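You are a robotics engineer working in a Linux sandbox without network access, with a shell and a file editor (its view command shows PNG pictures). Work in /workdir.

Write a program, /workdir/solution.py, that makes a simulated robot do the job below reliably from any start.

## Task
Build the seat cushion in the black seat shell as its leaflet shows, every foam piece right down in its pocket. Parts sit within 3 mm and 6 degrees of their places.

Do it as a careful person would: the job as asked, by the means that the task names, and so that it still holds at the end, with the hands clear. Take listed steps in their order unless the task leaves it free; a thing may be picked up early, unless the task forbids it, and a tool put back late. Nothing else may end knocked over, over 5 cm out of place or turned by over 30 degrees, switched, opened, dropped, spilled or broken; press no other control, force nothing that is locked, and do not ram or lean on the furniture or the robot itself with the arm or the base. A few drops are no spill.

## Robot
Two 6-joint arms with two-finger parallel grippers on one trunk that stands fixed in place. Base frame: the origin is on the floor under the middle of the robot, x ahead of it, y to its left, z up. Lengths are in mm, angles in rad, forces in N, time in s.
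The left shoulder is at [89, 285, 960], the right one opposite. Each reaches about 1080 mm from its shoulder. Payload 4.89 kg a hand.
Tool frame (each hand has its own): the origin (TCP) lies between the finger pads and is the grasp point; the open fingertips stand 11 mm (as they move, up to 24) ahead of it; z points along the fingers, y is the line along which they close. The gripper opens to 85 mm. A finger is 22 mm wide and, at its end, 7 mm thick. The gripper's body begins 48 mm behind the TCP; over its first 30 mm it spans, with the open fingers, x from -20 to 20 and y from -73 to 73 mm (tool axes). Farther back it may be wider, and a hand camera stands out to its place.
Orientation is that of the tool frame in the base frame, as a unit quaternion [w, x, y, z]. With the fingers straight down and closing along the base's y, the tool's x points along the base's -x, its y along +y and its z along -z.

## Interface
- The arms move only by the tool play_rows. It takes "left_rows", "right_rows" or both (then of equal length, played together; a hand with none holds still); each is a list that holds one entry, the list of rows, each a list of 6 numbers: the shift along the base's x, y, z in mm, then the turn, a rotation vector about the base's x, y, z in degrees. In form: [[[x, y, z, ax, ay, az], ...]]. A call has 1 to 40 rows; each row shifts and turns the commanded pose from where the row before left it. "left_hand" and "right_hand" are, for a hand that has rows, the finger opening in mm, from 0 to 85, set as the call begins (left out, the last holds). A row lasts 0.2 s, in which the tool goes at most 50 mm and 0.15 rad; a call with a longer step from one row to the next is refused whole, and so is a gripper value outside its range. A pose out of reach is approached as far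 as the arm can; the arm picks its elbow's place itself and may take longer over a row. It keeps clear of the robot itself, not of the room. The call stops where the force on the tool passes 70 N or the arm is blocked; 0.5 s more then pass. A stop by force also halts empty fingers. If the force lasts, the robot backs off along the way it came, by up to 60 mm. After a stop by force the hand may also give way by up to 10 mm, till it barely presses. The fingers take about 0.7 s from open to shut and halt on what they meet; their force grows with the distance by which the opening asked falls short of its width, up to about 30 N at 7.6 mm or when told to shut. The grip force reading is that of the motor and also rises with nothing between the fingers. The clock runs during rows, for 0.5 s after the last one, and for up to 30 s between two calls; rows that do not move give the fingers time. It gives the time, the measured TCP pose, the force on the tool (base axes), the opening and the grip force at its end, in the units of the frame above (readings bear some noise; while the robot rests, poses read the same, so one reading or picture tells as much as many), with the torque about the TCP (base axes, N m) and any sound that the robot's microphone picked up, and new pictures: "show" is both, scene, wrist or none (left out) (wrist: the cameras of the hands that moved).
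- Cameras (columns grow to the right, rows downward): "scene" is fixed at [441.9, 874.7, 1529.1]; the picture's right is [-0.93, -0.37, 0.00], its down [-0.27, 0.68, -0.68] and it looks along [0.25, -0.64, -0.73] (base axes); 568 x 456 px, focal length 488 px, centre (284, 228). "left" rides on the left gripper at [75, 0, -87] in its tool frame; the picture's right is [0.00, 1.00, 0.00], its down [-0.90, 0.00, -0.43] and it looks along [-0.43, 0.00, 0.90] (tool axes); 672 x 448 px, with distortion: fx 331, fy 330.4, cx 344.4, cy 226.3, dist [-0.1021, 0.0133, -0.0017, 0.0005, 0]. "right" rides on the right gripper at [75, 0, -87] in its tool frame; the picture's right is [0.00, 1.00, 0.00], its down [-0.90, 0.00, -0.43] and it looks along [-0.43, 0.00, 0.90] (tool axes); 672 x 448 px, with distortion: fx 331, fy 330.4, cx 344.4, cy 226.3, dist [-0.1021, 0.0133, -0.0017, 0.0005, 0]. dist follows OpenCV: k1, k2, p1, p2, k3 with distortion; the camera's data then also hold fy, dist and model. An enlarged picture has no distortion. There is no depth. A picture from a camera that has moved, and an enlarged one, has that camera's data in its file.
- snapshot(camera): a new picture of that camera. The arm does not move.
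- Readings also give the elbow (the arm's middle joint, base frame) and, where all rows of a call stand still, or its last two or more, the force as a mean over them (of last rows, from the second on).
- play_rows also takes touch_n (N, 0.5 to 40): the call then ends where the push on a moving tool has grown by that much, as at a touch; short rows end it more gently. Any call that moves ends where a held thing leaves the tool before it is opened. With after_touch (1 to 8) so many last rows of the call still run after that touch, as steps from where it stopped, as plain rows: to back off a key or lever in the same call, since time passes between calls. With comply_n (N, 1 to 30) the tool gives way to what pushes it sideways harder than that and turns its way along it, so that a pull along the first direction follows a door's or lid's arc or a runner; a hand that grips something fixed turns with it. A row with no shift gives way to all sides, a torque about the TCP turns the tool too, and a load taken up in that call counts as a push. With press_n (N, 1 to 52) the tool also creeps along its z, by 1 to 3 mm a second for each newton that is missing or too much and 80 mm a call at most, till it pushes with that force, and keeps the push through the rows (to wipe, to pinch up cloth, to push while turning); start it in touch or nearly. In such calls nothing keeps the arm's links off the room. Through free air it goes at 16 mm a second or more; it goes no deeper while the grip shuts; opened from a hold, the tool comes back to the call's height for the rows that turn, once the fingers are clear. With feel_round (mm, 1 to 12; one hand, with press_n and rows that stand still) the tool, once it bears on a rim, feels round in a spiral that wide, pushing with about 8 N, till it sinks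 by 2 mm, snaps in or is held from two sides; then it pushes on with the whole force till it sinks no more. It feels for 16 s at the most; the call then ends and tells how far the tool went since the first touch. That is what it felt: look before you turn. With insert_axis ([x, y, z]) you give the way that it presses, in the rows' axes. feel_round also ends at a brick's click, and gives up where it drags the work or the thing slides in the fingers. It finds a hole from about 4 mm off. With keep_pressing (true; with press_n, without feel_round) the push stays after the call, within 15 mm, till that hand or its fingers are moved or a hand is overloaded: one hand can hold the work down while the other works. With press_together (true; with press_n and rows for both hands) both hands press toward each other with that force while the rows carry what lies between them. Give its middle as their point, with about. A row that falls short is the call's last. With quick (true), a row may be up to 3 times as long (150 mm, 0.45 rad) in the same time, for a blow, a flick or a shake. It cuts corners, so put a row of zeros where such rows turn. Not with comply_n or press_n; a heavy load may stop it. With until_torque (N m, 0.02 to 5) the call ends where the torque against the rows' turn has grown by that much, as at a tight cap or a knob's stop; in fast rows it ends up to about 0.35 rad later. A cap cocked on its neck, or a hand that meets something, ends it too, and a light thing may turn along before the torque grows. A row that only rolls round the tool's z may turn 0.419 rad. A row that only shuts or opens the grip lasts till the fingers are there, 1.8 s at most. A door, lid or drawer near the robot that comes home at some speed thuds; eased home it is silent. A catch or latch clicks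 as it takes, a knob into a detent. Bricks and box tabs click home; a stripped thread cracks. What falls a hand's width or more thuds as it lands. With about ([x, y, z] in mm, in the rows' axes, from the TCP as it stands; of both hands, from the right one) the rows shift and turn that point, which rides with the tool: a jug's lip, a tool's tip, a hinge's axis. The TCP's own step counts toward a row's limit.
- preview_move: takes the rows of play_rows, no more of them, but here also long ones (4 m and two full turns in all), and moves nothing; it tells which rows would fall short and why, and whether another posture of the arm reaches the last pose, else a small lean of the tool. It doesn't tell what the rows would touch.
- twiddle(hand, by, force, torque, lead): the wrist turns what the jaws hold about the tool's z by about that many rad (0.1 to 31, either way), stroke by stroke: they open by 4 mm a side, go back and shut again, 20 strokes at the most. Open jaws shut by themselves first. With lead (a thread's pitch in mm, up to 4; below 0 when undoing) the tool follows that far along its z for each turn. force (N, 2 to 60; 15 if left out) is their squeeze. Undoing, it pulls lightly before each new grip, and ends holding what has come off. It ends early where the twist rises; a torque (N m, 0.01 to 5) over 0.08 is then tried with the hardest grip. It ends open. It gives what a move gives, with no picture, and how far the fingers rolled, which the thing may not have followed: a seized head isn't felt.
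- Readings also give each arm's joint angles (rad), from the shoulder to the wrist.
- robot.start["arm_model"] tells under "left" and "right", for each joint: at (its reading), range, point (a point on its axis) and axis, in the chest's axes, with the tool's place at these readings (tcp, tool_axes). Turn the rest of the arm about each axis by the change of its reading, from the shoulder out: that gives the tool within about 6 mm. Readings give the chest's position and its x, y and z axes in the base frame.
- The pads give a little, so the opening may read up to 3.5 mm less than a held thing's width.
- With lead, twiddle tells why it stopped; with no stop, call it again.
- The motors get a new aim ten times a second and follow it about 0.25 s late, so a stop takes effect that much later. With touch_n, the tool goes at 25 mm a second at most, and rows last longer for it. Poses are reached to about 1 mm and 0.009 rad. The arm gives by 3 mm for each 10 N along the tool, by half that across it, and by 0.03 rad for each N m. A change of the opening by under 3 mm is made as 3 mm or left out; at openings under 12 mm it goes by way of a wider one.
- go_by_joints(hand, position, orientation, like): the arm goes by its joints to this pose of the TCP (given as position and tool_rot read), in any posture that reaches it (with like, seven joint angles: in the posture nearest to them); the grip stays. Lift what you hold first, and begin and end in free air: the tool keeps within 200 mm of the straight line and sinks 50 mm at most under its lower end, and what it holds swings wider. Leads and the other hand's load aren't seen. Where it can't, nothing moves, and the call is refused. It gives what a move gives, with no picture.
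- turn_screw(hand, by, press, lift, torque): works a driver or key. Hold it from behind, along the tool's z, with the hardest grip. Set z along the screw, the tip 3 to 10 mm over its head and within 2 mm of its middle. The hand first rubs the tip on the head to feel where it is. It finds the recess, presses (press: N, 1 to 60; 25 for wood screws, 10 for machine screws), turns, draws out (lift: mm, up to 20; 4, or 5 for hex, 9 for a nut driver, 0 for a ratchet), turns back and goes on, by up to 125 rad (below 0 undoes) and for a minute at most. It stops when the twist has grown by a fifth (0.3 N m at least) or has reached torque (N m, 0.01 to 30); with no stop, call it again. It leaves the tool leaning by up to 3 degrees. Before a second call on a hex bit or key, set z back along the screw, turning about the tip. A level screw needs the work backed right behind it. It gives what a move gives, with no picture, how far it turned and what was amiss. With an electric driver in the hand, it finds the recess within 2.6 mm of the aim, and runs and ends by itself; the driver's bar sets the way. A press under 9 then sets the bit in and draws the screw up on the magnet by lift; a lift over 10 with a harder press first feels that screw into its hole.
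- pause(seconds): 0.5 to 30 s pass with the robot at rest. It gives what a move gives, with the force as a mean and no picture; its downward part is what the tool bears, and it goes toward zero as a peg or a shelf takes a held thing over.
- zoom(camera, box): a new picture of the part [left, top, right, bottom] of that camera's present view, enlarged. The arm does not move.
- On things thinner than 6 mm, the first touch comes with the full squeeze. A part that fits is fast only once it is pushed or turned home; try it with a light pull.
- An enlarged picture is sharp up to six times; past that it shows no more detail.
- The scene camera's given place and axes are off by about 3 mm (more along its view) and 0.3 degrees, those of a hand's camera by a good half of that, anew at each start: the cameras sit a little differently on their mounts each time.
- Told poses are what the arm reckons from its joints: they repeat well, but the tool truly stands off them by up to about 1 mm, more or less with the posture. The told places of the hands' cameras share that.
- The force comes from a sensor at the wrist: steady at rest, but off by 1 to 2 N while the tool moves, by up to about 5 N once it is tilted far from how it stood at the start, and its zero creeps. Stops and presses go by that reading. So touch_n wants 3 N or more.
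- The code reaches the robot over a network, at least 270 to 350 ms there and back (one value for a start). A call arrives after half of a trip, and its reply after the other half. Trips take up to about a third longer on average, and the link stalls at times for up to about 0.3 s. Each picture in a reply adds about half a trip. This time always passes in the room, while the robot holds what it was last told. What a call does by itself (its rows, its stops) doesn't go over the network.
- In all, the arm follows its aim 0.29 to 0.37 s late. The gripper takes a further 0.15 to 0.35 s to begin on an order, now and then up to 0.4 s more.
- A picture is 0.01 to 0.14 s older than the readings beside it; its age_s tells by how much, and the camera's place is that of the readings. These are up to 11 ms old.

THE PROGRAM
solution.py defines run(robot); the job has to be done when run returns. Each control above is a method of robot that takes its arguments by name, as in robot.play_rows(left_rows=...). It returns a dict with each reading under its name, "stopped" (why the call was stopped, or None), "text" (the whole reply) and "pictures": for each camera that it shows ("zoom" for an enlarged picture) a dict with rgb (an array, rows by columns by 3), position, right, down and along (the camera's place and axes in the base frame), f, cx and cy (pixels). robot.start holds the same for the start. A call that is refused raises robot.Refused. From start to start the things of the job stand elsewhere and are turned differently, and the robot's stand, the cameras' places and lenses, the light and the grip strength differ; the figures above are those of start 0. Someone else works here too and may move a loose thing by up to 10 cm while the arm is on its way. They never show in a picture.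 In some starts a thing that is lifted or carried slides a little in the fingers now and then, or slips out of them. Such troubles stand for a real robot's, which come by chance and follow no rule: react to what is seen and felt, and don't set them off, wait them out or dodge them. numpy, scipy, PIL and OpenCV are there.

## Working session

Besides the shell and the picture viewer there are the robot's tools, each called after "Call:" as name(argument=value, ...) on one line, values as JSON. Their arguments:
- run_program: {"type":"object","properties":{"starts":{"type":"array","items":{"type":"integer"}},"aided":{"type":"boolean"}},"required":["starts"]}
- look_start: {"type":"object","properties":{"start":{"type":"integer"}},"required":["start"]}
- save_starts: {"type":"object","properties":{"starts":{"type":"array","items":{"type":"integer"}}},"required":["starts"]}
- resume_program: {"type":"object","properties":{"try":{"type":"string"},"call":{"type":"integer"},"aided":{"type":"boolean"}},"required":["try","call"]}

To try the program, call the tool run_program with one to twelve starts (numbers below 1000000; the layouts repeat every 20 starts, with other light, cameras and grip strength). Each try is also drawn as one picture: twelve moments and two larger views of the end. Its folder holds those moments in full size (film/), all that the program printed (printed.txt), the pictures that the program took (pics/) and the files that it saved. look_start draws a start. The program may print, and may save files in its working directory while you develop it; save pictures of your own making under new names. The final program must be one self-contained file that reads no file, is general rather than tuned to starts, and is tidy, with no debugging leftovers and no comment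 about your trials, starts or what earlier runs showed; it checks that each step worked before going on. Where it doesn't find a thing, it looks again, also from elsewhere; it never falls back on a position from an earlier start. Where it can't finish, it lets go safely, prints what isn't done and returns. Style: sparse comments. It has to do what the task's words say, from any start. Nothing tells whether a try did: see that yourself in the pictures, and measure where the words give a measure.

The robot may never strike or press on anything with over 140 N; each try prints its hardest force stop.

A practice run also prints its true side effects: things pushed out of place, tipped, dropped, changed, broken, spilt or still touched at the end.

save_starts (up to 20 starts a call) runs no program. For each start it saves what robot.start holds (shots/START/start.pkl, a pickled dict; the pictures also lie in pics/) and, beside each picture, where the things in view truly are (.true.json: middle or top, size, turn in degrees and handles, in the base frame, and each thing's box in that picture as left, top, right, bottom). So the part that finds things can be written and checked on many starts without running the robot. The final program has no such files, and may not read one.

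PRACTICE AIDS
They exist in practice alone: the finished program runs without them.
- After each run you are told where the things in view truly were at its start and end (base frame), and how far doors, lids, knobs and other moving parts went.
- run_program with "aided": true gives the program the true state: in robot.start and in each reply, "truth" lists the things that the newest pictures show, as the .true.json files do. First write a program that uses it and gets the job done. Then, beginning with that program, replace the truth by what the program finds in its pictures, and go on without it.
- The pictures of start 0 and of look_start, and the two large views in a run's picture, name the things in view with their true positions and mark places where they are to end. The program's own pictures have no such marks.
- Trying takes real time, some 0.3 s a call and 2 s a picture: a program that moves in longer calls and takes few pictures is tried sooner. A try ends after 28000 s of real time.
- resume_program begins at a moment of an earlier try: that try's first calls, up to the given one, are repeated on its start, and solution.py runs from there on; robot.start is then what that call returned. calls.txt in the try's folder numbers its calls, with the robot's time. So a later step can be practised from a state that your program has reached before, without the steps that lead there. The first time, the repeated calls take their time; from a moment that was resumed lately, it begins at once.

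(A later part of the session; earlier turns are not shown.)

```bash
cd /workdir && cat src/a_base.py src/b_model.py src/c_view.py
```

```text
"""Builds the seat cushion: three rows of foam cells, two hip guides, the knee pommel.

Parts and shell are found by fitting their outlines in the hand cameras' pictures.
A pose is a 4 x 4 matrix in mm. A part's frame has its origin under the middle of
its foot, z up and y across the faces that the fingers take.
"""
import contextlib
import functools
import itertools
from dataclasses import dataclass, replace

import cv2
import numpy as np
from scipy.ndimage import uniform_filter
from scipy.spatial import ConvexHull
from scipy.spatial.transform import Rotation

HANDS = ("left", "right")
UP = np.array([0.0, 0.0, 1.0])


def pose(position=(0, 0, 0), yaw=0.0, pitch=0.0, roll=0.0):
    T = np.eye(4)
    T[:3, :3] = Rotation.from_euler("ZYX", [yaw, pitch, roll], degrees=True).as_matrix()
    T[:3, 3] = position
    return T


def apply(T, points):
    return np.asarray(points, float) @ T[:3, :3].T + T[:3, 3]


def inverse(T):
    return np.linalg.inv(T)


def shifted(T, by):
    T = T.copy()
    T[:3, 3] += by
    return T


def yaw_of(T):
    """Heading of a frame, taken from its y axis so that a pitch doesn't matter."""
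    return np.degrees(np.arctan2(-T[0, 1], T[1, 1]))


def lean_of(T):
    return np.degrees(np.arccos(np.clip(T[2, 2], -1, 1)))


def wrap(angle, period=360.0):
    return (angle + period / 2) % period - period / 2


def gap(A, B):
    return np.hypot(*(A[:2, 3] - B[:2, 3]))


@dataclass(frozen=True)
class Box:
    """A box with rounded edges."""
    middle: tuple
    size: tuple
    radius: float = 0.0

    def corners(self, inset=0.0):
        signs = np.array(list(itertools.product((-1, 1), repeat=3)))
        return self.middle + signs * (np.array(self.size) / 2 - inset)

    def distance(self, points):
        q = np.abs(points - self.middle) - (np.array(self.size) / 2 - self.radius)
        return np.linalg.norm(np.maximum(q, 0), axis=-1) + np.minimum(q.max(-1), 0) - self.radius


def slab(x, y, z, radius=0.0):
    lo, hi = np.sort(np.array([x, y, z], float), axis=1).T
    return Box(tuple((lo + hi) / 2), tuple(hi - lo), radius)


@dataclass(frozen=True, eq=False)
class Body:
    name: str
    colour: str
    boxes: tuple
    grip: float = 0.0   # height of the TCP over the foot
    turns: int = 1      # how many ways round it is the same
    step: float = 1.5

    @property
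    def height(self):
        return max(b.middle[2] + b.size[2] / 2 for b in self.boxes)

    @property
    def thickness(self):
        return self.boxes[1].size[1]

    @property
    def middle(self):
        return np.array([0, 0, 0.45 * self.height])


def foam(name, colour, foot, block, height, radius, grip, turns):
    boxes = (Box((0, 0, 7), (*foot, 14), 2), Box((0, 0, height / 2), (*block, height), radius))
    return Body(name, colour, boxes, grip, turns)


YELLOW = foam("yellow cell", "yellow", (52, 52), (36, 36), 44, 7, 44, 4)
BLUE = foam("blue cell", "blue", (52, 52), (36, 36), 50, 7, 44, 4)
GREEN = foam("green cell", "green", (52, 52), (36, 36), 56, 7, 45, 4)
GUIDE = foam("hip guide", "grey", (110, 24), (104, 22), 82, 10, 75, 2)
POMMEL = foam("knee pommel", "orange", (52, 36), (46, 32), 85, 14, 74, 2)
KINDS = (YELLOW, BLUE, GREEN, GUIDE, POMMEL)

# The shell's frame: x to the right and y to the back as in the leaflet's view from above.
PITCH, FLOOR, RIM = 58.0, 6.0, 17.0
BACK, SIDE, FRONT, TAB = 108.0, 146.0, -108.0, 29.0
SHELL = Body("shell", "black", (
    slab((-150.8, 150.8), (-69.6, 112.2), (0, 6.5), 2),
    slab((-33, 33), (-111.8, -60), (0, 6.5), 2),
    slab((-SIDE - 2.1, SIDE + 2.1), (BACK - 2 * PITCH - 2.1, BACK + 2.1), (0, RIM), 1),
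    slab((-2 * PITCH - 2.1, 2 * PITCH + 2.1), (BACK - 3 * PITCH - 2.1, BACK), (0, RIM), 1),
    slab((-TAB - 2.1, TAB + 2.1), (FRONT - 2.1, -60), (0, RIM), 1)), step=4.0)

# The leaflet's steps, each a list of (part, its place in the shell's frame).
ROWS = ((BLUE, YELLOW, YELLOW, BLUE), (GREEN, YELLOW, BLUE, GREEN), (GREEN, BLUE, GREEN, GREEN))
STEPS = [[(kind, pose(((i - 1.5) * PITCH, BACK - (j + 0.5) * PITCH, FLOOR))) for i, kind in enumerate(row)]
         for j, row in enumerate(ROWS)]
STEPS.append([(GUIDE, pose((side * (SIDE + 2 * PITCH) / 2, BACK - PITCH, FLOOR), 90)) for side in (-1, 1)])
STEPS.append([(POMMEL, pose((0, (BACK - 3 * PITCH + FRONT) / 2, FLOOR)))])


@functools.lru_cache(maxsize=None)
def sunk(kind):
    """What shows of a part that stands in its pocket."""
    foot, block = kind.boxes
    boxes = (Box((0, 0, 12), (*foot.size[:2], 4), 2), block)
    return Body(kind.name, kind.colour, boxes, kind.grip, kind.turns)


def on_bench(kind):
    """The part as it looks away from the shell, where its shaded sides can't be taken for that."""
    return replace(kind, colour="dim grey") if kind is GUIDE else kind


def rests(kind):
    """How a part can lie: (what is up in its frame, moves left till it stands, degrees it may be let go askew)."""
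    foot, block = kind.boxes
    found = [(UP, 0, 11 if kind is POMMEL else 20), (-UP, 2, 10)]
    for axis, sign in itertools.product((0, 1), (1, -1)):
        droop = (foot.size[axis] - block.size[axis]) / 2 / (kind.height - block.radius - foot.size[2])
        up = sign * np.eye(3)[axis] - droop * UP
        found.append((up / np.linalg.norm(up), *(((1, 0), (2, 15))[axis] if kind is GUIDE else (1, 25))))
    return found


def sits(kind, home, T):
    """Whether a part at T is right down in the pocket at home."""
    off = inverse(home) @ T
    x, y, z = apply(off, kind.middle) - kind.middle
    level = lean_of(off) < 3.8 and abs(off[2, 0]) * kind.boxes[0].size[0] < 4
    return level and np.hypot(x, y) < 4 and abs(z) < 3.2 and abs(wrap(yaw_of(off), 360 / kind.turns)) < 5


def ribs():
    runs = []
    for i, j in itertools.product(range(-2, 3), range(3)):
        runs.append(((i * PITCH, BACK - j * PITCH), (i * PITCH, BACK - (j + 1) * PITCH)))
    for i, j in itertools.product(range(-2, 2), range(1, 3)):
        runs.append(((i * PITCH, BACK - j * PITCH), ((i + 1) * PITCH, BACK - j * PITCH)))
    points, along = [], []
    for a, b in np.array(runs):
        for share in np.linspace(0.14, 0.86, 8):
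            points.append([*(a + share * (b - a)), RIM - 1.3])
            along.append([*(b - a) / PITCH, 0])
    return np.array(points), np.array(along)


RIB_POINTS, RIB_ALONG = ribs()

# The leaflet's stand: the sheet leans back along its own z.
LEAFLET = Body("leaflet", "white", (slab((0, 2), (-211, 211), (0, 300)),), step=9.0)
LEAFLET_LEAN = 30.5
LEAFLET_STAND = (slab((0, 170), (-211, 211), (0, 300)),)

# A hue is log(red / green), log(blue / green). Each colour has a hue relative to the wood's,
# a tolerance and a range of lightness relative to the wood's.
WOOD = (0.23, -0.35)
COLOURS = {"wood": ((0, 0), 0.19, -1, 9), "black": ((-0.19, 0.31), 0.2, -1, 0.78),
           "grey": ((-0.19, 0.31), 0.18, 0.45, 1.75), "dim grey": ((-0.19, 0.31), 0.2, 0.12, 1.75),
           "white": ((-0.19, 0.29), 0.17, 1.0, 9),
           "yellow": ((-0.03, -0.68), 0.27, 0.17, 9), "blue": ((-0.62, 0.72), 0.27, 0.14, 9),
           "green": ((-0.79, -0.24), 0.33, 0.14, 9), "orange": ((0.47, -0.6), 0.26, 0.14, 9)}
EDGE_NOISE = 1.0


class View:
    """A picture with its camera, its colours taken relative to the bench's wood."""

    def __init__(self, picture, wood=None):
        self.rgb = cv2.GaussianBlur(picture["rgb"].astype(np.float32), (0, 0), 0.7)
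        self.height, self.width = self.rgb.shape[:2]
        self.eye = np.array(picture["position"], float)
        self.axes = np.array([picture[k] for k in ("right", "down", "along")], float)
        self.focal = np.array([picture["f"], picture.get("fy", picture["f"])])
        self.centre = np.array([picture["cx"], picture["cy"]]) - 0.5
        self.dist = np.array(picture.get("dist", np.zeros(5)), float)
        self.open = np.ones(self.rgb.shape[:2], np.uint8)
        self.masks = {}
        soft = cv2.GaussianBlur(self.rgb, (0, 0), 0.7) + 3
        chroma = np.log(soft[..., ::2] / soft[..., 1:2])
        self.wood = self.wood_colour(soft, chroma, wood)
        self.chroma = chroma - np.log(self.wood[::2] / self.wood[1])
        self.light = soft[..., 1] / self.wood[1]

    @staticmethod
    def wood_colour(soft, chroma, hint):
        soft, chroma = soft[::3, ::3].reshape(-1, 3), chroma[::3, ::3].reshape(-1, 2)
        middle = np.array(WOOD if hint is None else np.log(hint[::2] / hint[1]))
        for radius in (0.17, 0.12, 0.09) if hint is None else (0.09,):
            near = (np.linalg.norm(chroma - middle, axis=1) < radius) & (soft[:, 1] > 45)
            if near.sum() < 200:
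                return np.exp([middle[0], 0, middle[1]]) * 100
            middle = np.median(chroma[near], axis=0)
        return np.exp([middle[0], 0, middle[1]]) * np.median(soft[near, 1])

    def flat(self, points):
        local = (np.asarray(points, float) - self.eye) @ self.axes.T
        return local[..., :2] / np.maximum(local[..., 2:], 1e-3)

    def project(self, points):
        xy = self.flat(points)
        k1, k2, p1, p2, k3 = self.dist
        x, y = xy[..., 0], xy[..., 1]
        r2 = np.minimum(x * x + y * y, 2.5)
        g = 1 + r2 * (k1 + r2 * (k2 + r2 * k3))
        skew = np.stack([2 * p1 * x * y + p2 * (r2 + 2 * x * x), 2 * p2 * x * y + p1 * (r2 + 2 * y * y)], -1)
        bent = xy * g[..., None] + np.clip(skew, -0.05, 0.05)
        return np.clip(bent * self.focal + self.centre, -5000, 5000)

    def ground(self, pixel, z):
        xy = (np.array(pixel, float) - self.centre) / self.focal
        x, y = cv2.undistortPoints(xy.reshape(1, 1, 2), np.eye(3), self.dist)[0, 0]
        ray = np.array([x, y, 1.0]) @ self.axes
        return self.eye + ray * (z - self.eye[2]) / min(ray[2], -0.02)

    def scale(self, point):
        """Pixels to the mm at that point."""
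        return self.focal[0] / max((point - self.eye) @ self.axes[2], 20.0)

    @staticmethod
    def sample(image, pixels):
        pixels = np.asarray(pixels, np.float32)
        if pixels.ndim == 2:
            return View.sample(image, pixels[None])[0]
        return cv2.remap(image, pixels[..., 0], pixels[..., 1], cv2.INTER_LINEAR)

    def mask(self, colour):
        """How much each pixel looks like that colour, from 0 to 1."""
        if colour not in self.masks:
            hue, tolerance, darkest, lightest = COLOURS[colour]
            hue = np.array(hue, np.float32)
            vivid = np.clip(self.chroma @ hue / (hue @ hue + 1e-9), 0.85, 1.5) if hue @ hue > 0.3 else 1.0
            off = np.hypot(self.chroma[..., 0] - vivid * hue[0], self.chroma[..., 1] - vivid * hue[1])
            m = np.clip(0.5 + (tolerance - off) / 0.12, 0, 1)
            if colour == "black":
                m = np.maximum(m, self.light < 0.17)
            m = m * np.clip(0.5 + np.minimum(self.light - darkest, lightest - self.light) / 0.14, 0, 1)
            self.masks[colour] = m.astype(np.float32)
        return self.masks[colour]

    def paint(self, shapes, grow=0):
        """The pixels covered by these (boxes, pose) pairs."""
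        image = np.zeros((self.height, self.width), np.uint8)
        for boxes, T in shapes:
            for box in boxes:
                rim = apply(T, box_outline(self, box, T))
                if ((rim - self.eye) @ self.axes[2]).min() > 5:
                    pixels = self.project(subdivide(rim, 10.0)[0])
                    cv2.fillPoly(image, [np.round(pixels * 8).astype(np.int32)], 1, shift=3)
        return cv2.dilate(image, np.ones((2 * grow + 1,) * 2, np.uint8)) if grow else image

    def hide(self, shapes, grow=3):
        self.open = self.open & (1 - self.paint(shapes, grow))

    def visible(self, pixels, allowed=None):
        allowed = self.open if allowed is None else allowed
        u, v = np.round(pixels).astype(int).T
        inside = (u > 2) & (v > 2) & (u < self.width - 3) & (v < self.height - 3)
        return inside & (allowed[v.clip(0, self.height - 1), u.clip(0, self.width - 1)] > 0)


def box_outline(view, box, T):
    """The polygon, in the body's frame, along which the box's outline is seen."""
    points = box.corners(box.radius)
    if box.radius:
        ray = apply(inverse(T), view.eye) - points
        far = np.linalg.norm(ray, axis=1, keepdims=True)
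        ray /= far
        u = np.cross(ray, [0.36, 0.48, 0.8])
        u /= np.linalg.norm(u, axis=1, keepdims=True)
        angles = np.linspace(0, 2 * np.pi, 28 if box.radius > 3 else 8, endpoint=False)[:, None, None]
        lift = np.minimum(box.radius / far, 0.9)
        ring = np.sqrt(1 - lift ** 2) * (np.cos(angles) * u + np.sin(angles) * np.cross(ray, u)) + lift * ray
        points = (points + box.radius * ring).reshape(-1, 3)
    flat = np.clip(view.flat(apply(T, points)), -50, 50).astype(np.float32)
    return points[cv2.convexHull(flat, returnPoints=False)[:, 0]]


def subdivide(polygon, step):
    """Evenly spaced points (and the corners, for coarse steps) on a polygon, with its direction there."""
    closed = np.vstack([polygon, polygon[:1]])
    sides = np.diff(closed, axis=0)
    lengths = np.linalg.norm(sides, axis=1) + 1e-9
    ends = np.concatenate([[0], np.cumsum(lengths)])
    at = np.arange(step / 2, ends[-1], step)
    if step >= 10:
        at = np.sort(np.concatenate([at, ends[:-1]]))
    k = np.clip(np.searchsorted(ends, at, "right") - 1, 0, len(sides) - 1)
    along = sides[k] / lengths[k, None]
    return closed[k] + along * (at - ends[k])[:, None], along


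def outline(view, boxes, T, step):
    """Points of the body's outline in its own frame, their pixels and the outward normals there."""
    rims = [box_outline(view, box, T) for box in boxes]
    flats = [view.flat(apply(T, rim)) for rim in rims]
    points, along = [], []
    for i, rim in enumerate(rims):
        p, a = subdivide(rim, step)
        xy = view.flat(apply(T, p))
        keep = np.ones(len(p), bool)
        for other in flats[:i] + flats[i + 1:]:
            side = np.roll(other, -1, 0) - other
            side /= np.linalg.norm(side, axis=1, keepdims=True) + 1e-12
            rel = xy[:, None] - other
            keep &= (side[:, 0] * rel[..., 1] - side[:, 1] * rel[..., 0]).min(1) < -0.15 / view.focal[0]
        points.append(p[keep])
        along.append(a[keep])
    return with_normals(view, T, np.vstack(points), np.vstack(along))


def with_normals(view, T, points, along):
    pixels = view.project(apply(T, points))
    tangent = view.project(apply(T, points + 0.5 * along)) - pixels
    tangent /= np.linalg.norm(tangent, axis=1, keepdims=True) + 1e-9
    return points, pixels, np.stack([tangent[:, 1], -tangent[:, 0]], 1)


def peak(score, offsets):
    """Where each row is highest, to a fraction of a step, and how high."""
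    rows = np.arange(len(score))
    k = score[:, 1:-1].argmax(1) + 1
    a, b, c = score[rows, k - 1], score[rows, k], score[rows, k + 1]
    fraction = np.clip(0.5 * (c - a) / np.maximum(2 * b - a - c, 1e-6), -0.5, 0.5)
    return offsets[k] + fraction * (offsets[1] - offsets[0]), k


def outline_edges(view, body, T, reach, allowed):
    """For outline points: (point, found pixel, normal, weight), searched within reach mm."""
    scale = view.scale(T[:3, 3])
    points, pixels, normals = outline(view, body.boxes, T, float(np.clip(3.5 / scale, body.step, 9.0)))
    seen = view.visible(pixels, allowed)
    points, pixels, normals = points[seen], pixels[seen], normals[seen]
    if not len(points):
        return points, pixels, normals, np.zeros(0)
    span = max(reach * scale, 2.0)
    offsets = np.arange(-np.ceil(span) - 4, np.ceil(span) + 4.1, 0.5)
    probes = pixels[:, None] + offsets[:, None] * normals[:, None]
    rgb, inside = view.sample(view.rgb, probes), view.sample(view.mask(body.colour), probes)
    outside = view.sample(view.mask("wood"), probes) if body in (SHELL, LEAFLET) else 1 - inside
    inner = (inside[:, 1:-15] + inside[:, 4:-12]) / 2
    outer = (outside[:, 15:-1] + outside[:, 12:-4]) / 2
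    if body.colour.endswith("grey"):
        light = view.sample(view.light, probes)
        outer = np.maximum(outer, np.clip((light[:, 3:-13] / (light[:, 13:-3] + 0.01) - 1.15) / 0.3, 0, 1))
    slope = np.linalg.norm(rgb[:, 9:-7] - rgb[:, 7:-9], axis=2)
    offsets, step = offsets[8:-8], inner * outer
    gate = np.minimum(1, 2 * cv2.dilate(step, np.ones((1, 3))))
    at, k = peak(slope * gate * np.exp(-0.3 * (offsets / span) ** 2), offsets)
    found = pixels + at[:, None] * normals
    rows = np.arange(len(k))
    weight = (step[rows, k] > 0.3) * np.clip(slope[rows, k] / 5 - 0.3, 0, 1) * view.visible(found, allowed)
    return points, found, normals, weight


def rib_lines(view, T, reach, allowed):
    """The same for the middles of the shell's ribs, which are lighter than their flanks."""
    seen = np.all([view.visible(view.project(apply(T, RIB_POINTS + d * np.cross(RIB_ALONG, UP))), allowed)
                   for d in (-4, 0, 4)], axis=0)
    points, along = RIB_POINTS[seen], RIB_ALONG[seen]
    if len(points) < 4:
        return points[:0], np.zeros((0, 2)), np.zeros((0, 2)), np.zeros(0)
    across = np.cross(along, UP)
    offsets = np.arange(-np.ceil(reach) - 3, np.ceil(reach) + 3.1, 0.25)
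    strip = points[:, None] + offsets[:, None] * across[:, None]
    level = np.log(view.rgb.mean(2) + 8)
    profile = np.mean([view.sample(level, view.project(apply(T, strip + d * along[:, None])))
                       for d in np.linspace(-2.5, 2.5, 7)], axis=0)
    rise = profile[:, 7:-17] - profile[:, 1:-23]
    fall = profile[:, 17:-7] - profile[:, 23:-1]
    score = np.sqrt(np.maximum(rise, 0) * np.maximum(fall, 0))
    at, k = peak(score, offsets[12:-12])
    middles = points + at[:, None] * across
    dark = np.ones(len(points), bool)
    for d in (-3, 0, 3):
        pixels = view.project(apply(T, middles + d * across))
        dark &= (view.sample(view.mask("black"), pixels) > 0.5) & view.visible(pixels, allowed)
    normals = with_normals(view, T, points, along)[2]
    weight = dark * np.clip(score[np.arange(len(k)), k] / 0.08 - 0.3, 0, 1) * 0.6
    return points, view.project(apply(T, middles)), normals, weight


@dataclass
class Fit:
    T: np.ndarray
    share: float        # of the outline in view that lies on edges
    count: int
    spread: np.ndarray  # standard errors along and about the body's axes


def rider_edges(view, riders, T, reach, allowed):
    """Edges of the parts that stand in the shell, in the shell's frame, and the pixels that they leave open."""
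    groups = []
    for kind, place in sorted(riders, key=lambda r: np.hypot(*(apply(T, r[1][:3, 3]) - view.eye)[:2])):
        if reach <= 3:
            points, found, normals, weight = outline_edges(view, sunk(kind), T @ place, reach, allowed)
            groups.append((view, apply(place, points), found, normals, 0.25 * weight))
        allowed = allowed & (1 - view.paint([(sunk(kind).boxes, T @ place)], 1))
    return groups, allowed


def fit(views, body, guess, sigma, reaches=(8, 5, 3, 2, 1.5), hidden=(), squash=1.0, home=None, riders=()):
    """Moves the body from the guess till its outline lies on the pictures' edges.

    sigma says how far it may stray from home (the guess, if not given) along and about its axes.
    """
    sigma = np.array(sigma, float) * np.repeat([1, np.pi / 180], 3)
    free = np.flatnonzero(sigma)
    home = guess if home is None else home
    pivot = np.array([0, 0, body.grip])
    S = np.diag([1, squash, 1, 1])

    def place(x):
        D = np.eye(4)
        D[:3, :3] = cv2.Rodrigues(x[3:])[0]
        D[:3, 3] = x[:3] + pivot - D[:3, :3] @ pivot
        return home @ D

    start = inverse(home) @ guess
    x = np.concatenate([apply(start, pivot) - pivot, Rotation.from_matrix(start[:3, :3]).as_rotvec()])
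    allowed = [v.open & (1 - v.paint(hidden, 2)) if len(hidden) else v.open for v in views]
    spread = np.full(6, np.inf)
    for reach in reaches:
        T = place(x) @ S
        groups = []
        for view, free_pixels in zip(views, allowed):
            more, free_pixels = rider_edges(view, riders, T, reach, free_pixels)
            groups += more + [(view, *outline_edges(view, body, T, reach, free_pixels))]
            if body is SHELL and reach <= 3 and view.scale(T[:3, 3]) > 0.9:
                groups.append((view, *rib_lines(view, T, reach, free_pixels)))
        weight = np.concatenate([g[4] for g in groups])
        if weight.sum() < 6:
            return Fit(place(x), 0.0, 0, spread)
        pixel = np.concatenate([np.full(len(g[4]), g[0].scale(T[:3, 3])) for g in groups])

        def errors(x):
            T = place(x) @ S
            return np.concatenate([((v.project(apply(T, p)) - q) * n).sum(1) for v, p, q, n, _ in groups])

        e = errors(x)
        nudges = np.diag(np.repeat([0.05, 0.001], 3))[free]
        J = np.stack([(errors(x + d) - e) / d.sum() for d in nudges], 1)
        soft = np.maximum(0.7, 0.3 * reach * pixel)
        move = np.zeros(len(free))
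        for _ in range(4):
            w = weight / (1 + ((e + J @ move) / soft) ** 2) ** 2 / EDGE_NOISE ** 2
            H = J.T @ (J * w[:, None]) + np.diag(sigma[free] ** -2)
            move = -np.linalg.solve(H, J.T @ (w * e) + x[free] / sigma[free] ** 2)
        x[free] += move
        spread = np.zeros(6)
        spread[free] = np.sqrt(np.diag(np.linalg.inv(H)))
    good = (weight > 0.1) & (np.abs(e + J @ move) < np.maximum(1.0, (1.2 if body is SHELL else 0.6) * pixel))
    return Fit(place(x), float(good.mean()), int(good.sum()), spread * np.repeat([1, 180 / np.pi], 3))
```

```bash
cd /workdir && cat src/e_arm.py src/f_bench.py
```

```text
# Heights over the tallest part of the TCP and of a carried part on the way, and over a grip for a look.
TRAVEL, CARRY, HOVER = 40.0, 16.0, 90.0
# How much wider than a part the fingers open to take it and to let it go.
OPENING, RELEASE = 18, 8
TILTS = range(-60, 41, 10)


def tool(position, yaw=0.0, tilt=0.0):
    """A hand's aim: its camera lies behind the heading yaw, and tilt swings the fingers ahead."""
    return np.array([*position, yaw, tilt], float)


def frame(aim):
    return pose(aim[:3], aim[3], 180 - aim[4])


def raised(aim, by):
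    return aim + [0, 0, by, 0, 0]


def at_height(aim, z):
    return raised(aim, z - aim[2])


def placed(aim, spot, yaw):
    """An aim that is given round the origin, turned by yaw and taken to the spot."""
    return tool(apply(pose(spot, yaw), aim[:3]), wrap(aim[3] + yaw), aim[4])


def aim_of(T):
    """The aim nearest to a tool frame whose fingers close along a level line."""
    yaw = yaw_of(T)
    z = pose(yaw=-yaw)[:3, :3] @ T[:3, 2]
    return tool(T[:3, 3], yaw, np.degrees(np.arctan2(z[0], -z[2])))


def fingertip(width):
    return 23.5 - 57 * (0.996 - np.sqrt(1 - ((width / 2 - 5) / 57) ** 2))


def gripper(width):
    """The hand as boxes in the tool frame."""
    tip, inner = fingertip(width), width / 2
    boxes = [slab((-20, 20), (-71, 71), (-48, -105)), slab((-55, 45), (-45, 45), (-87, -150)),
             slab((40, 98), (-15, 15), (-87, -125))]
    for s in (-1, 1):
        boxes += [slab((-11, 11), (s * inner, s * (inner + 7)), (tip, tip - 39)),
                  slab((-8, 8), (s * inner, s * (inner + 14)), (tip - 6, tip - 42)),
                  slab((-15, 15), (s * (inner - 1), s * (inner + 22)), (tip - 40, -50)),
                  slab((-15, 15), (s * inner, s * (inner + 34)), (tip - 46, -50))]
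    return tuple(boxes)


def wrist_joints(hand, aim):
    """Middles of the arm's last joints, or None unless it gets there with its elbow bent and its wrist in range."""
    side = 1 if hand == "left" else -1
    shoulder, z = np.array([60, side * 420, 960]), frame(aim)[:3, 2]
    wrist = aim[:3] - 242 * z - shoulder
    far = np.hypot(*wrist[:2])
    if far < 200:
        return None
    heading = np.arctan2(wrist[1], wrist[0]) + side * np.arcsin(134 / far)
    ahead = np.array([np.cos(heading), np.sin(heading), 0])
    axis = np.cross(UP, ahead)
    link = np.cross(z, axis)
    if np.linalg.norm(link) < 0.5:
        return None
    joint = wrist - 100 * link / np.linalg.norm(link)
    if not 150 < np.hypot(joint @ ahead, joint[2]) < 803 or abs(aim[3] - np.degrees(heading)) > 160:
        return None
    return shoulder + np.array([aim[:3] - 160 * z - shoulder, wrist, joint, joint + side * 134 * axis])


def reaches(hand, aim):
    return wrist_joints(hand, aim) is not None


def drawn_in(hand, aim):
    """The aim or, if that is too far, the nearest one on the way from there toward the hand's shoulder."""
    near = np.array([400, 300 if hand == "left" else -300, *aim[2:]])
    return next((a for a in np.linspace(aim, near, 25) if reaches(hand, a)), near)


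class Hand:
    def __init__(self, robot, name):
        self.robot, self.name = robot, name
        self.read(robot.start)
        self.goal = self.T.copy()
        self.aim = aim_of(self.T)
        self.wood = None
        self.mount_error, self.sightings = 0.0, 0

    def read(self, reply):
        w, x, y, z = reply[self.name + "_tool_rot"]
        self.T = np.eye(4)
        self.T[:3, :3] = Rotation.from_quat([x, y, z, w]).as_matrix()
        self.T[:3, 3] = reply[self.name + "_position"]
        self.width = reply[self.name + "_width"]
        self.force = np.array(reply[self.name + "_wrist_force"])
        self.reply = reply

    def play(self, rows, width, **options):
        if width is not None:
            options[self.name + "_hand"] = float(np.clip(width, 0, 85))
        reply = self.robot.play_rows(**{self.name + "_rows": [rows]}, **options)
        self.read(reply)
        return reply["stopped"]

    def go(self, *aims, width=None, step=45.0, touch=None, press=None, still=0, look=False):
        """Straight from aim to aim. Returns why it stopped short, or None."""
        rows, stations = [], []
        aim, goal = self.aim, self.goal
        for end in aims:
            way = end - aim
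            count = int(np.ceil(max(np.linalg.norm(way[:3]) / step, np.hypot(*way[3:]) / 7.5, 1)))
            for k in range(1, count + 1):
                stations.append(aim + way * k / count)
                T = frame(stations[-1])
                turn = Rotation.from_matrix(T[:3, :3] @ goal[:3, :3].T).as_rotvec(degrees=True)
                rows.append([*(T[:3, 3] - goal[:3, 3]).tolist(), *turn.tolist()])
                goal = T
            aim = end
        for _ in range(still or (2 if look else 0 if rows else 1)):
            rows.append([0.0] * 6)
            stations.append(aim)
        options = {"touch_n": touch} if touch else {"press_n": press} if press else {}
        for first in range(0, len(rows), 40):
            if look and first + 40 >= len(rows):
                options["show"] = "wrist"
            stopped = self.play(rows[first:first + 40], width, **options)
            self.aim = stations[:first + 40][-1]
            self.goal = frame(self.aim)
            if stopped or np.linalg.norm(self.T[:3, 3] - self.aim[:3]) > 6:
                self.resync(stations[first:first + 40])
                return stopped or "fell short"
        if press:
            self.resync(stations)
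        return None

    def resync(self, stations):
        """After a stop, the commanded pose is where the tool got to."""
        self.goal = self.T.copy()
        self.aim = aim_of(self.T)
        near = min(stations, key=lambda s: np.linalg.norm(s[:3] - self.aim[:3]))
        self.aim[3] = near[3] + wrap(self.aim[3] - near[3])

    def toward(self, aim):
        """What to command so that the tool, which stands a little off its command, comes to aim."""
        off = aim_of(self.T) - self.aim
        off[3] = wrap(off[3])
        return aim - off

    def picture(self):
        pictures = self.reply.get("pictures") or {}
        if self.name not in pictures or self.reply["stopped"]:
            pictures = self.robot.snapshot(camera=self.name)["pictures"]
        self.reply = dict(self.reply, pictures=None)
        return pictures[self.name]

    def view(self):
        view = View(self.picture(), self.wood)
        view.eye += self.mount_error * self.T[:3, 2]
        view.hide([(gripper(self.width), self.T)])
        return view

    def saw_too_high(self, by):
        """Learns how far along the tool the camera sits off its told place."""
        self.sightings += 1
        self.mount_error += by / min(self.sightings, 5)


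@dataclass(eq=False)
class Part:
    kind: Body
    T: np.ndarray
    seen_from: float = 0.0        # how far off the camera was
    stray: bool = False           # it doesn't stand free on the bench
    only_eye: np.ndarray = None   # while it may be something else that looks so from there

    @property
    def sure(self):
        return self.only_eye is None


@functools.lru_cache(maxsize=None)
def skin(boxes):
    """Points all over these boxes."""
    points = []
    for box in boxes:
        axes = [np.linspace(m - s / 2, m + s / 2, int(s // 8) + 2) for m, s in zip(box.middle, box.size)]
        grid = np.stack(np.meshgrid(*axes), -1).reshape(-1, 3)
        points.append(grid[np.abs(box.distance(grid)) < 3])
    return np.vstack(points)


def clearance(points, shapes, least=30.0):
    """How near the points come to these (boxes, pose) pairs, if nearer than least."""
    for boxes, T in shapes:
        span = max(np.linalg.norm(box.corners(), axis=1).max() for box in boxes)
        near = points[np.linalg.norm(points - T[:3, 3], axis=1) < span + least]
        if len(near):
            local = apply(inverse(T), near)
            least = min(least, *(box.distance(local).min() for box in boxes))
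    return least


class Bench:
    """What is known of the things on the bench."""

    def __init__(self, shell, leaflet, middle):
        self.shell, self.leaflet, self.level = shell, leaflet, shell[2, 3]
        self.middle = np.array([*middle[:2], self.level])
        self.loose, self.seated = [], []
        self.failed, self.drawn = [], []   # aims and drags that have been tried
        self.hull = ConvexHull(apply(shell, SHELL.boxes[0].corners())[:, :2])
        xs, ys = np.arange(-400, 401, 10.0), np.arange(-600, 601, 10.0)
        self.grid = np.stack(np.meshgrid(xs, ys, 0.0), -1)[:, :, 0] + self.middle
        self.bare = np.zeros(self.grid.shape[:2], np.uint8)

    def set_shell(self, T):
        self.shell = pose((*T[:2, 3], self.level), yaw_of(T))

    def beyond(self, points):
        """How far the points lie outside the area that is known to be bench, since things stand round it."""
        return (np.asarray(points)[..., :2] @ self.hull.equations[:, :2].T + self.hull.equations[:, 2]).max(-1)

    def filled(self, place):
        return any(p is place for _, p in self.seated)

    def built(self):
        return [(kind.boxes, self.shell @ place) for kind, place in self.seated]

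    def lying_about(self, but=None):
        return [(p.kind.boxes, p.T) for p in self.loose if p is not but]

    def parts(self, but=None):
        return self.built() + self.lying_about(but)

    def stand(self):
        return [] if self.leaflet is None else [(LEAFLET_STAND, self.leaflet)]

    def obstacles(self, but=None):
        return self.parts(but) + self.stand() + [(SHELL.boxes, self.shell)]

    def top(self):
        tops = [apply(T, box.corners())[:, 2].max() for boxes, T in self.lying_about() for box in boxes]
        return max([self.level + FLOOR + POMMEL.height, *tops])

    def missing(self):
        have = [kind for kind, _ in self.seated] + [p.kind for p in self.loose if p.sure]
        return [k for k in KINDS if have.count(k) < sum(kind is k for step in STEPS for kind, _ in step)]

    def notice(self, view):
        """Brings the loose parts and the map of bare wood up to date."""
        found = []
        known = self.built() + [(p.kind.boxes, p.T) for p in self.loose if p.stray]
        for kind in KINDS:
            for T in find_standing(view, kind, self.level, self.middle, 650, known, self.shell):
                if self.stands_free(kind, T):
                    found.append(self.enter(kind, T, view.eye))
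        for part in list(self.loose):
            if part not in found:
                seen, filled, wood = cover(view, part.kind, part.T)
                if seen > 0.5 and filled < 0.5 and wood > 0.35:
                    self.loose.remove(part)
        pixels = view.project(self.grid.reshape(-1, 3))
        clear = view.visible(pixels, view.open & (1 - view.paint(self.parts(), 3)))
        clear &= np.linalg.norm(self.grid.reshape(-1, 3) - view.eye, axis=1) < 600
        self.bare.flat[clear] = view.sample(view.mask("wood"), pixels[clear]) > 0.5

    def stands_free(self, kind, T):
        foot = apply(T, skin(kind.boxes[:1]))
        return lean_of(T) < 5 and abs(T[2, 3] - self.level) < 9 and clearance(foot, [(SHELL.boxes, self.shell)]) > -2 \
            and clearance(apply(T, [[0, 0, 8]]), self.stand() + [(SHELL.boxes, self.shell)]) > 8

    def enter(self, kind, T, eye=None):
        """Notes a standing part that was seen from that eye, or from several sides."""
        T = pose((*T[:2, 3], self.level), yaw_of(T))
        far = 250 if eye is None else np.linalg.norm(T[:3, 3] - eye)
        near = [p for p in self.loose if gap(p.T, T) < (24 if GUIDE in (kind, p.kind) else 36) and not p.stray]
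        part = next((p for p in near if p.kind is kind), None) or Part(kind, T, np.inf, only_eye=eye)
        if part.sure or eye is None or kind.turns == 4 or self.beyond(T[:3, 3]) < 30 \
                or (gap(part.T, T) < 12 and np.linalg.norm(eye - part.only_eye) > 60):
            part.only_eye = None
        if far < max(1.2 * part.seen_from, 300):
            part.T, part.seen_from = T, far
        self.loose = [p for p in self.loose if p not in near] + [part]
        if part.sure:
            self.hull = ConvexHull(np.vstack([self.hull.points[self.hull.vertices], part.T[:2, 3]]))
        return part

    def lift(self, part):
        self.loose.remove(part)
        if not part.stray:
            self.mark(part.T[:3, 3], 45, True)

    def mark(self, spot, radius, bare):
        self.bare[np.linalg.norm((self.grid - spot)[..., :2], axis=2) < radius] = bare

    def may_hold_a_part(self, spot):
        return self.beyond(spot) < 200 and clearance(spot[None], self.stand()) > 8

    def free_spots(self, kind):
        """Bare places, surely on the bench, with room for such a part; the roomiest first."""
        beyond = self.beyond(self.grid)
        room = np.minimum(cv2.distanceTransform(self.bare, cv2.DIST_L2, 3) * 10, 65 - beyond) * (beyond < 0)
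        for _, T in self.parts():
            room = np.minimum(room, np.linalg.norm((self.grid - apply(T, [0, 0, 25]))[..., :2], axis=2) - 37)
        spots = []
        for k in np.argsort(-room.ravel())[:int((room > np.hypot(*kind.boxes[0].size[:2]) / 2 + 6).sum())]:
            spot = self.grid.reshape(-1, 3)[k]
            if all(np.linalg.norm(spot - s) > 35 for s in spots):
                spots.append(spot)
        return spots
```

```bash
cd /workdir && sed -n 1,300p src/h_job.py
```

```text
# Places round the middle of the work from which the shell is sighted and the bench is searched.
OVER_SHELL = ((-20, 0, 230), (0, 60, 260), (-60, -60, 260))
NEAR_RING = ((-140, 240), (100, 240), (120, 0), (100, -240), (-140, -240), (-140, 0))
WIDE_RING = ((-170, 120), (30, 380), (220, 330), (0, 130), (0, -130), (220, -330), (-20, -400), (-170, -120))


class Unfinished(Exception):
    """The job can't go on."""


class Dropped(Exception):
    """The part has left the fingers."""


class Builder:
    def __init__(self, robot):
        self.robot = robot
        self.hands = {name: Hand(robot, name) for name in HANDS}
        self.hand = self.hands["left"]
        self.bench = None
        self.load = None

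    # Moving and looking

    def held(self):
        return self.hand.T @ self.load.grip

    def move(self, *aims, **options):
        """Moves the hand in use; returns why it stopped short, if it did."""
        stopped = self.hand.go(*aims, **options)
        if stopped: log("   stopped:", stopped, self.hand.aim, self.hand.width, self.hand.force)  #dev
        if self.load and self.hand.width < 0.55 * self.load.width:
            raise Dropped
        return stopped

    def travel(self, aim, width=None, look=True):
        """Goes over everything on the bench to the aim or, if that is low, to above it."""
        hand, top = self.hand, self.bench.top()
        floor, riding, step = top + TRAVEL, skin(gripper(85)), 45
        if self.load:
            carried = apply(self.load.grip, skin(self.load.kind.boxes))
            hang = min((carried @ frame(a)[2, :3]).min() for a in np.linspace(hand.aim, aim, 5))
            floor, riding = max(floor, top + CARRY - hang), np.vstack([riding, carried])
            step = 30 if self.load.kind.turns == 4 else 20
        elif hand.aim[2] < floor - 15:
            self.move(at_height(hand.aim, floor), step=20)
        aim = at_height(aim, max(aim[2], floor))
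        for _ in range(2):
            before = hand.aim
            way = route(self.bench, hand.name, before, aim, floor, riding)
            if not self.move(*way, width=width, step=step, look=look):
                return True
            if hand.reply["stopped"] or np.linalg.norm(hand.force) > 12:
                back = (before - hand.aim)[:3] * [1, 1, 0]
                self.move(hand.aim + [*back * min(1, 40 / (np.linalg.norm(back) + 1)), 0, 0], step=10)
                self.move(raised(hand.aim, 60), step=15)
                break
            for other in self.hands.values():
                if other is not hand and np.hypot(*(other.aim - hand.aim)[:2]) < 350:
                    other.go(at_height(other.aim, self.bench.level + 520))
        return False

    def park(self):
        side = 1 if self.hand.name == "left" else -1
        self.travel(tool((470 + side * 50, side * 560, self.bench.level + 330)), look=False)

    def use(self, name):
        if self.hand.name != name:
            self.park()
            self.hand = self.hands[name]

    def view(self):
        view = self.hand.view()
        record(self, view)  #dev
        return view

    def observe(self):
        view = self.view()
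        if self.load:
            view.hide([(self.load.kind.boxes, self.held())], 8)
        self.bench.notice(view)
        return view

    def looks(self, spot, offsets):
        """Yields the view from each (x, y, z, yaw) off the spot, or from as near there as a hand safely gets."""
        bench = self.bench
        for *offset, yaw in offsets:
            names = sorted(HANDS, key=lambda name: name != self.hand.name)[:1 if self.load else 2]
            wish = tool(spot + offset, yaw)
            for aim, name in itertools.product(np.linspace(wish, [*bench.shell[:2, 3] - [60, 0], *wish[2:]], 9), names):
                if reaches(name, aim) and (bench.beyond(aim) < 100 or aim[2] > bench.level + 250) \
                        and clearance(apply(frame(aim), skin(gripper(85))), bench.stand()) > 25:
                    self.use(name)
                    self.travel(aim, width=None if self.load else 85)
                    yield self.observe()
                    break

    # Finding the things

    def first_views(self):
        """The start's pictures, then more from the height at which the hands start."""
        views = [View(self.robot.start["pictures"]["scene"])] + [h.view() for h in self.hands.values()]
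        yield views
        height = max(h.aim[2] for h in self.hands.values())
        for name, x, y in (("right", 480, -400), ("left", 480, 150), ("left", 650, 150), ("left", 600, 450)):
            self.hands[name].go(tool((x, y, height)), look=True)
            views.append(self.hands[name].view())
            yield views

    def find_work(self):
        for views in self.first_views():
            shell, score = find_shell(views, range(620, 861, 30))
            leaflet = find_leaflet(views, shell) if score > 0.7 else None
            log("shell", vec(shell), score, None if leaflet is None else vec(leaflet))  #dev
            if leaflet is not None:
                break
        if score <= 0.7:
            raise Unfinished("the seat shell wasn't found")
        self.bench = Bench(shell, leaflet, shell[:3, 3])
        self.hand = self.hands["right"]
        self.use("left")
        view, seen = self.sight_empty_shell(shell)
        for _ in range(4):
            before, level = seen, self.feel_level(seen)
            view, seen = self.sight_empty_shell(before)
            if gap(seen, before) < 5:
                break
        shell = pose((*seen[:2, 3], level), yaw_of(seen))
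        self.hand.wood = view.wood
        self.hand.saw_too_high(seen[2, 3] - level)
        view.eye[2] -= self.hand.mount_error
        self.bench = Bench(shell, find_leaflet(views + [view], shell), self.bench.middle)
        self.bench.notice(view)
        self.check_camera("right")
        self.use("left")

    def sight_empty_shell(self, guess):
        """A close view of the shell and its pose there."""
        views = []
        for offset in OVER_SHELL:
            self.travel(drawn_in(self.hand.name, tool(guess[:3, 3] + offset)))
            views.append(self.view())
            for start in shell_guesses(views, guess):
                result = fit(views[-1:], SHELL, start, (20, 20, 20, 0.2, 0.2, 6), reaches=(20, 14, 9, 5, 3, 2, 1.5))
                log("close", vec(result.T), result.share, result.count)  #dev
                if result.share > 0.68:
                    return views[-1], pose(result.T[:3, 3], yaw_of(result.T))
        raise Unfinished("the seat shell wasn't found")

    def check_camera(self, name):
        """Shows the shell to this hand's camera, which learns its own place from that."""
        self.use(name)
        for offset in OVER_SHELL:
            self.travel(drawn_in(name, tool(self.bench.shell[:3, 3] + offset)))
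            if self.sight_shell(self.observe()) is not None:
                break

    def feel_level(self, shell):
        """The bench's height, from a light touch on the floor of an empty pocket."""
        pocket = shell @ STEPS[1][1][1]
        aim = tool(pocket[:3, 3] + fingertip(0) * UP, wrap(yaw_of(shell), 90))
        self.travel(aim, width=0, look=False)
        self.move(raised(aim, 30), step=20)
        touched = self.move(raised(aim, -10), step=2, touch=4)
        off = self.hand.T[2, 3] - aim[2]
        log("level", shell[2, 3], shell[2, 3] + off, self.hand.force)  #dev
        self.move(raised(aim, 40), step=10)
        return shell[2, 3] + (off if touched and abs(off) < 9 else 0)

    def survey(self, ring, done):
        """Looks from the ring's places, then straight at what was only glimpsed, till done; returns the views."""
        def tour():
            yield from self.looks(self.bench.middle, [(x, y, 260, 0) for x, y in ring])
            for part in [p for p in self.bench.loose if not p.sure]:
                yield from self.looks(part.T[:3, 3], ((0, 50, 240, 0), (-30, -50, 240, 0)))

        views = []
        for view in tour():
            views.append(view)
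            if done():
                break
        log("loose", [(p.kind.colour, p.T[:2, 3].round().tolist(), round(p.seen_from), p.sure) for p in self.bench.loose], [k.name for k in self.bench.missing()])  #dev
        return views

    def examine(self, kind, spot):
        """Looks from several sides for a part that has fallen or lies askew at about that spot."""
        bench = self.bench
        log("!examine", kind.colour, spot[:3])  #dev
        spot, before = np.array([*spot[:2], bench.level]), list(bench.loose)
        views = list(self.looks(spot, ((10, 120, 200, 0), (60, 0, 200, 0), (10, -120, 200, 0), (-60, 0, 200, 0))))
        if views:
            self.sight_shell(views[-1])
        bench.loose = [p for p in bench.loose if p in before or p.kind is not kind or gap(p.T, pose(spot)) > 130]
        for kind in [kind] + [k for k in bench.missing() if k is not kind] if views else ():
            evidence = [unexplained(view, kind, bench.parts(), bench.shell) for view in views]
            for seed in itertools.islice(filter(bench.may_hold_a_part, likely_spots(views, evidence, spot, 200)), 2):
                T = find_lying(views, evidence, kind, seed, alike(kind, bench.parts()))
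                if T is not None and bench.stands_free(kind, T):
                    bench.enter(kind, T)
                elif T is not None:
                    bench.loose.append(Part(kind, settled(kind, T, bench.level), 300, stray=True))
                if T is not None and kind not in bench.missing():
                    break

    def search(self, kind):
        """Looks all over the bench for a part of this kind, standing or not; returns whether it found one."""
        bench = self.bench

        def found():
            return any(part.kind is kind and part.sure for part in bench.loose)

        views = self.survey(NEAR_RING + WIDE_RING, found)
        if not found():
            bench.loose = [part for part in bench.loose if part.sure]
            evidence = [unexplained(view, kind, bench.parts(), bench.shell) for view in views]
            spots = likely_spots(views, evidence, bench.middle, 600)
            for spot in itertools.islice(filter(bench.may_hold_a_part, spots), 4):
                self.examine(kind, spot)
                if found():
                    break
        return found()

    def sight_shell(self, view, least=0.68):
        """The shell's pose in this picture, if it is about where it was."""
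        bench = self.bench
        hidden = bench.lying_about() + ([(self.load.kind.boxes, self.held())] if self.load else [])
        result = fit([view], SHELL, bench.shell, (4, 4, 3, 0.25, 0.25, 2), hidden=hidden, riders=bench.seated)
        log("   shell", vec(inverse(bench.shell) @ result.T), round(result.share, 2), result.count, result.spread[:3])  #dev
        if result.share < least or result.count < 60 or result.spread[:3].max() > 0.7:
            return None
        bench.set_shell(result.T)
        self.hand.saw_too_high(result.T[2, 3] - bench.level)
        return result.T

    def refind_shell(self):
        bench, views = self.bench, []
        offsets = ((-30, 0, 290, 0), (-30, 130, 290, 0), (-30, -130, 290, 0), (80, 0, 290, 0))
        for view in self.looks(bench.shell[:3, 3], offsets):
            views.append(view)
            for guess in shell_guesses(views, bench.shell):
                result = fit(views, SHELL, guess, (10, 10, 3, 0.2, 0.2, 5), reaches=(12, 8, 5, 3, 2, 1.5),
                             hidden=bench.lying_about(), riders=bench.seated)
                log("refind", vec(guess), vec(result.T), result.share, result.count)  #dev
                if result.share > 0.68 and result.count > 100:
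                    bench.set_shell(result.T)
                    return
        raise Unfinished("the seat shell is no longer to be seen")

    def sight_load(self, view):
        """Finds how the part now sits in the fingers; returns whether that worked."""
        kind, home = self.load.kind, self.hand.T @ self.load.first_grip
        options = dict(reaches=(5, 3, 2, 1.5), squash=min(1.0, self.hand.width / kind.thickness), home=home)
        results = [fit([view], kind, guess, (1.5, 1.5, 6, 0.5, 0.6, 1.5), **options)
                   for guess in (self.held(), home, shifted(home, -7 * UP), shifted(home, -14 * UP))]
        result = max(results, key=lambda r: r.share * r.count)
        log("   load", vec(inverse(home) @ result.T), round(result.share, 2), result.count, "w", self.hand.width)  #dev
        if result.share > 0.55:
            self.load.grip = inverse(self.hand.T) @ result.T
        return result.share > 0.55

    def verdict(self, view, shell, kind, place):
        """1 if the picture shows the part right down in its pocket, -1 if it shows it askew, else 0."""
        if shell is None:
            return 0
        others = [(k.boxes, shell @ p) for k, p in self.bench.seated if p is not place]
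        home = shell @ place
        nearer = [(b, T) for b, T in others if b is kind.boxes or gap(T, pose(view.eye)) < gap(home, pose(view.eye))]
        result = fit([view], sunk(kind), home, (1.5, 1.5, 3, 3, 3, 2), reaches=(5, 3, 2, 1.5), hidden=nearer)
        log("   seat", kind.colour, vec(inverse(home) @ result.T), round(result.share, 2), result.count, result.share > 0.7 and result.count > 30 and sits(kind, home, result.T))  #dev
        if result.share <= 0.7 or result.count <= 30:
            return 0
        return 1 if sits(kind, home, result.T) else -1

    def confirm(self, kind, place, *at_hand):
        """Looks at a filled pocket, if need be from more sides; a part that isn't right down becomes a stray."""
        bench, votes = self.bench, 0
        spot = apply(bench.shell @ place, [0, 0, kind.height])
        for view in itertools.chain(at_hand, self.looks(spot, [(0, 0, 100, yaw) for yaw in (-50, 50)])):
            votes += self.verdict(view, self.sight_shell(view), kind, place)
            if votes > 0:
                return True
        bench.seated = [seat for seat in bench.seated if seat[1] is not place]
        self.refind_shell()
        self.examine(kind, apply(bench.shell, place[:3, 3]))
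        return False

    # Handling one part

    def plan(self, kind, place):
        return make_plan(self.bench, kind, place, {name: hand.aim for name, hand in self.hands.items()})

    def approach(self, plan, place):
        """Goes over the planned part and looks at it; returns the plan for what is there, if it is near."""
        part, kind = plan.part, plan.part.kind
        self.use(plan.hand)
        if not self.travel(raised(plan.aim, HOVER), width=kind.thickness + OPENING):
            self.bench.failed.append((plan.hand, plan.aim))
            return None
        part.seen_from = np.inf
        self.observe()
```

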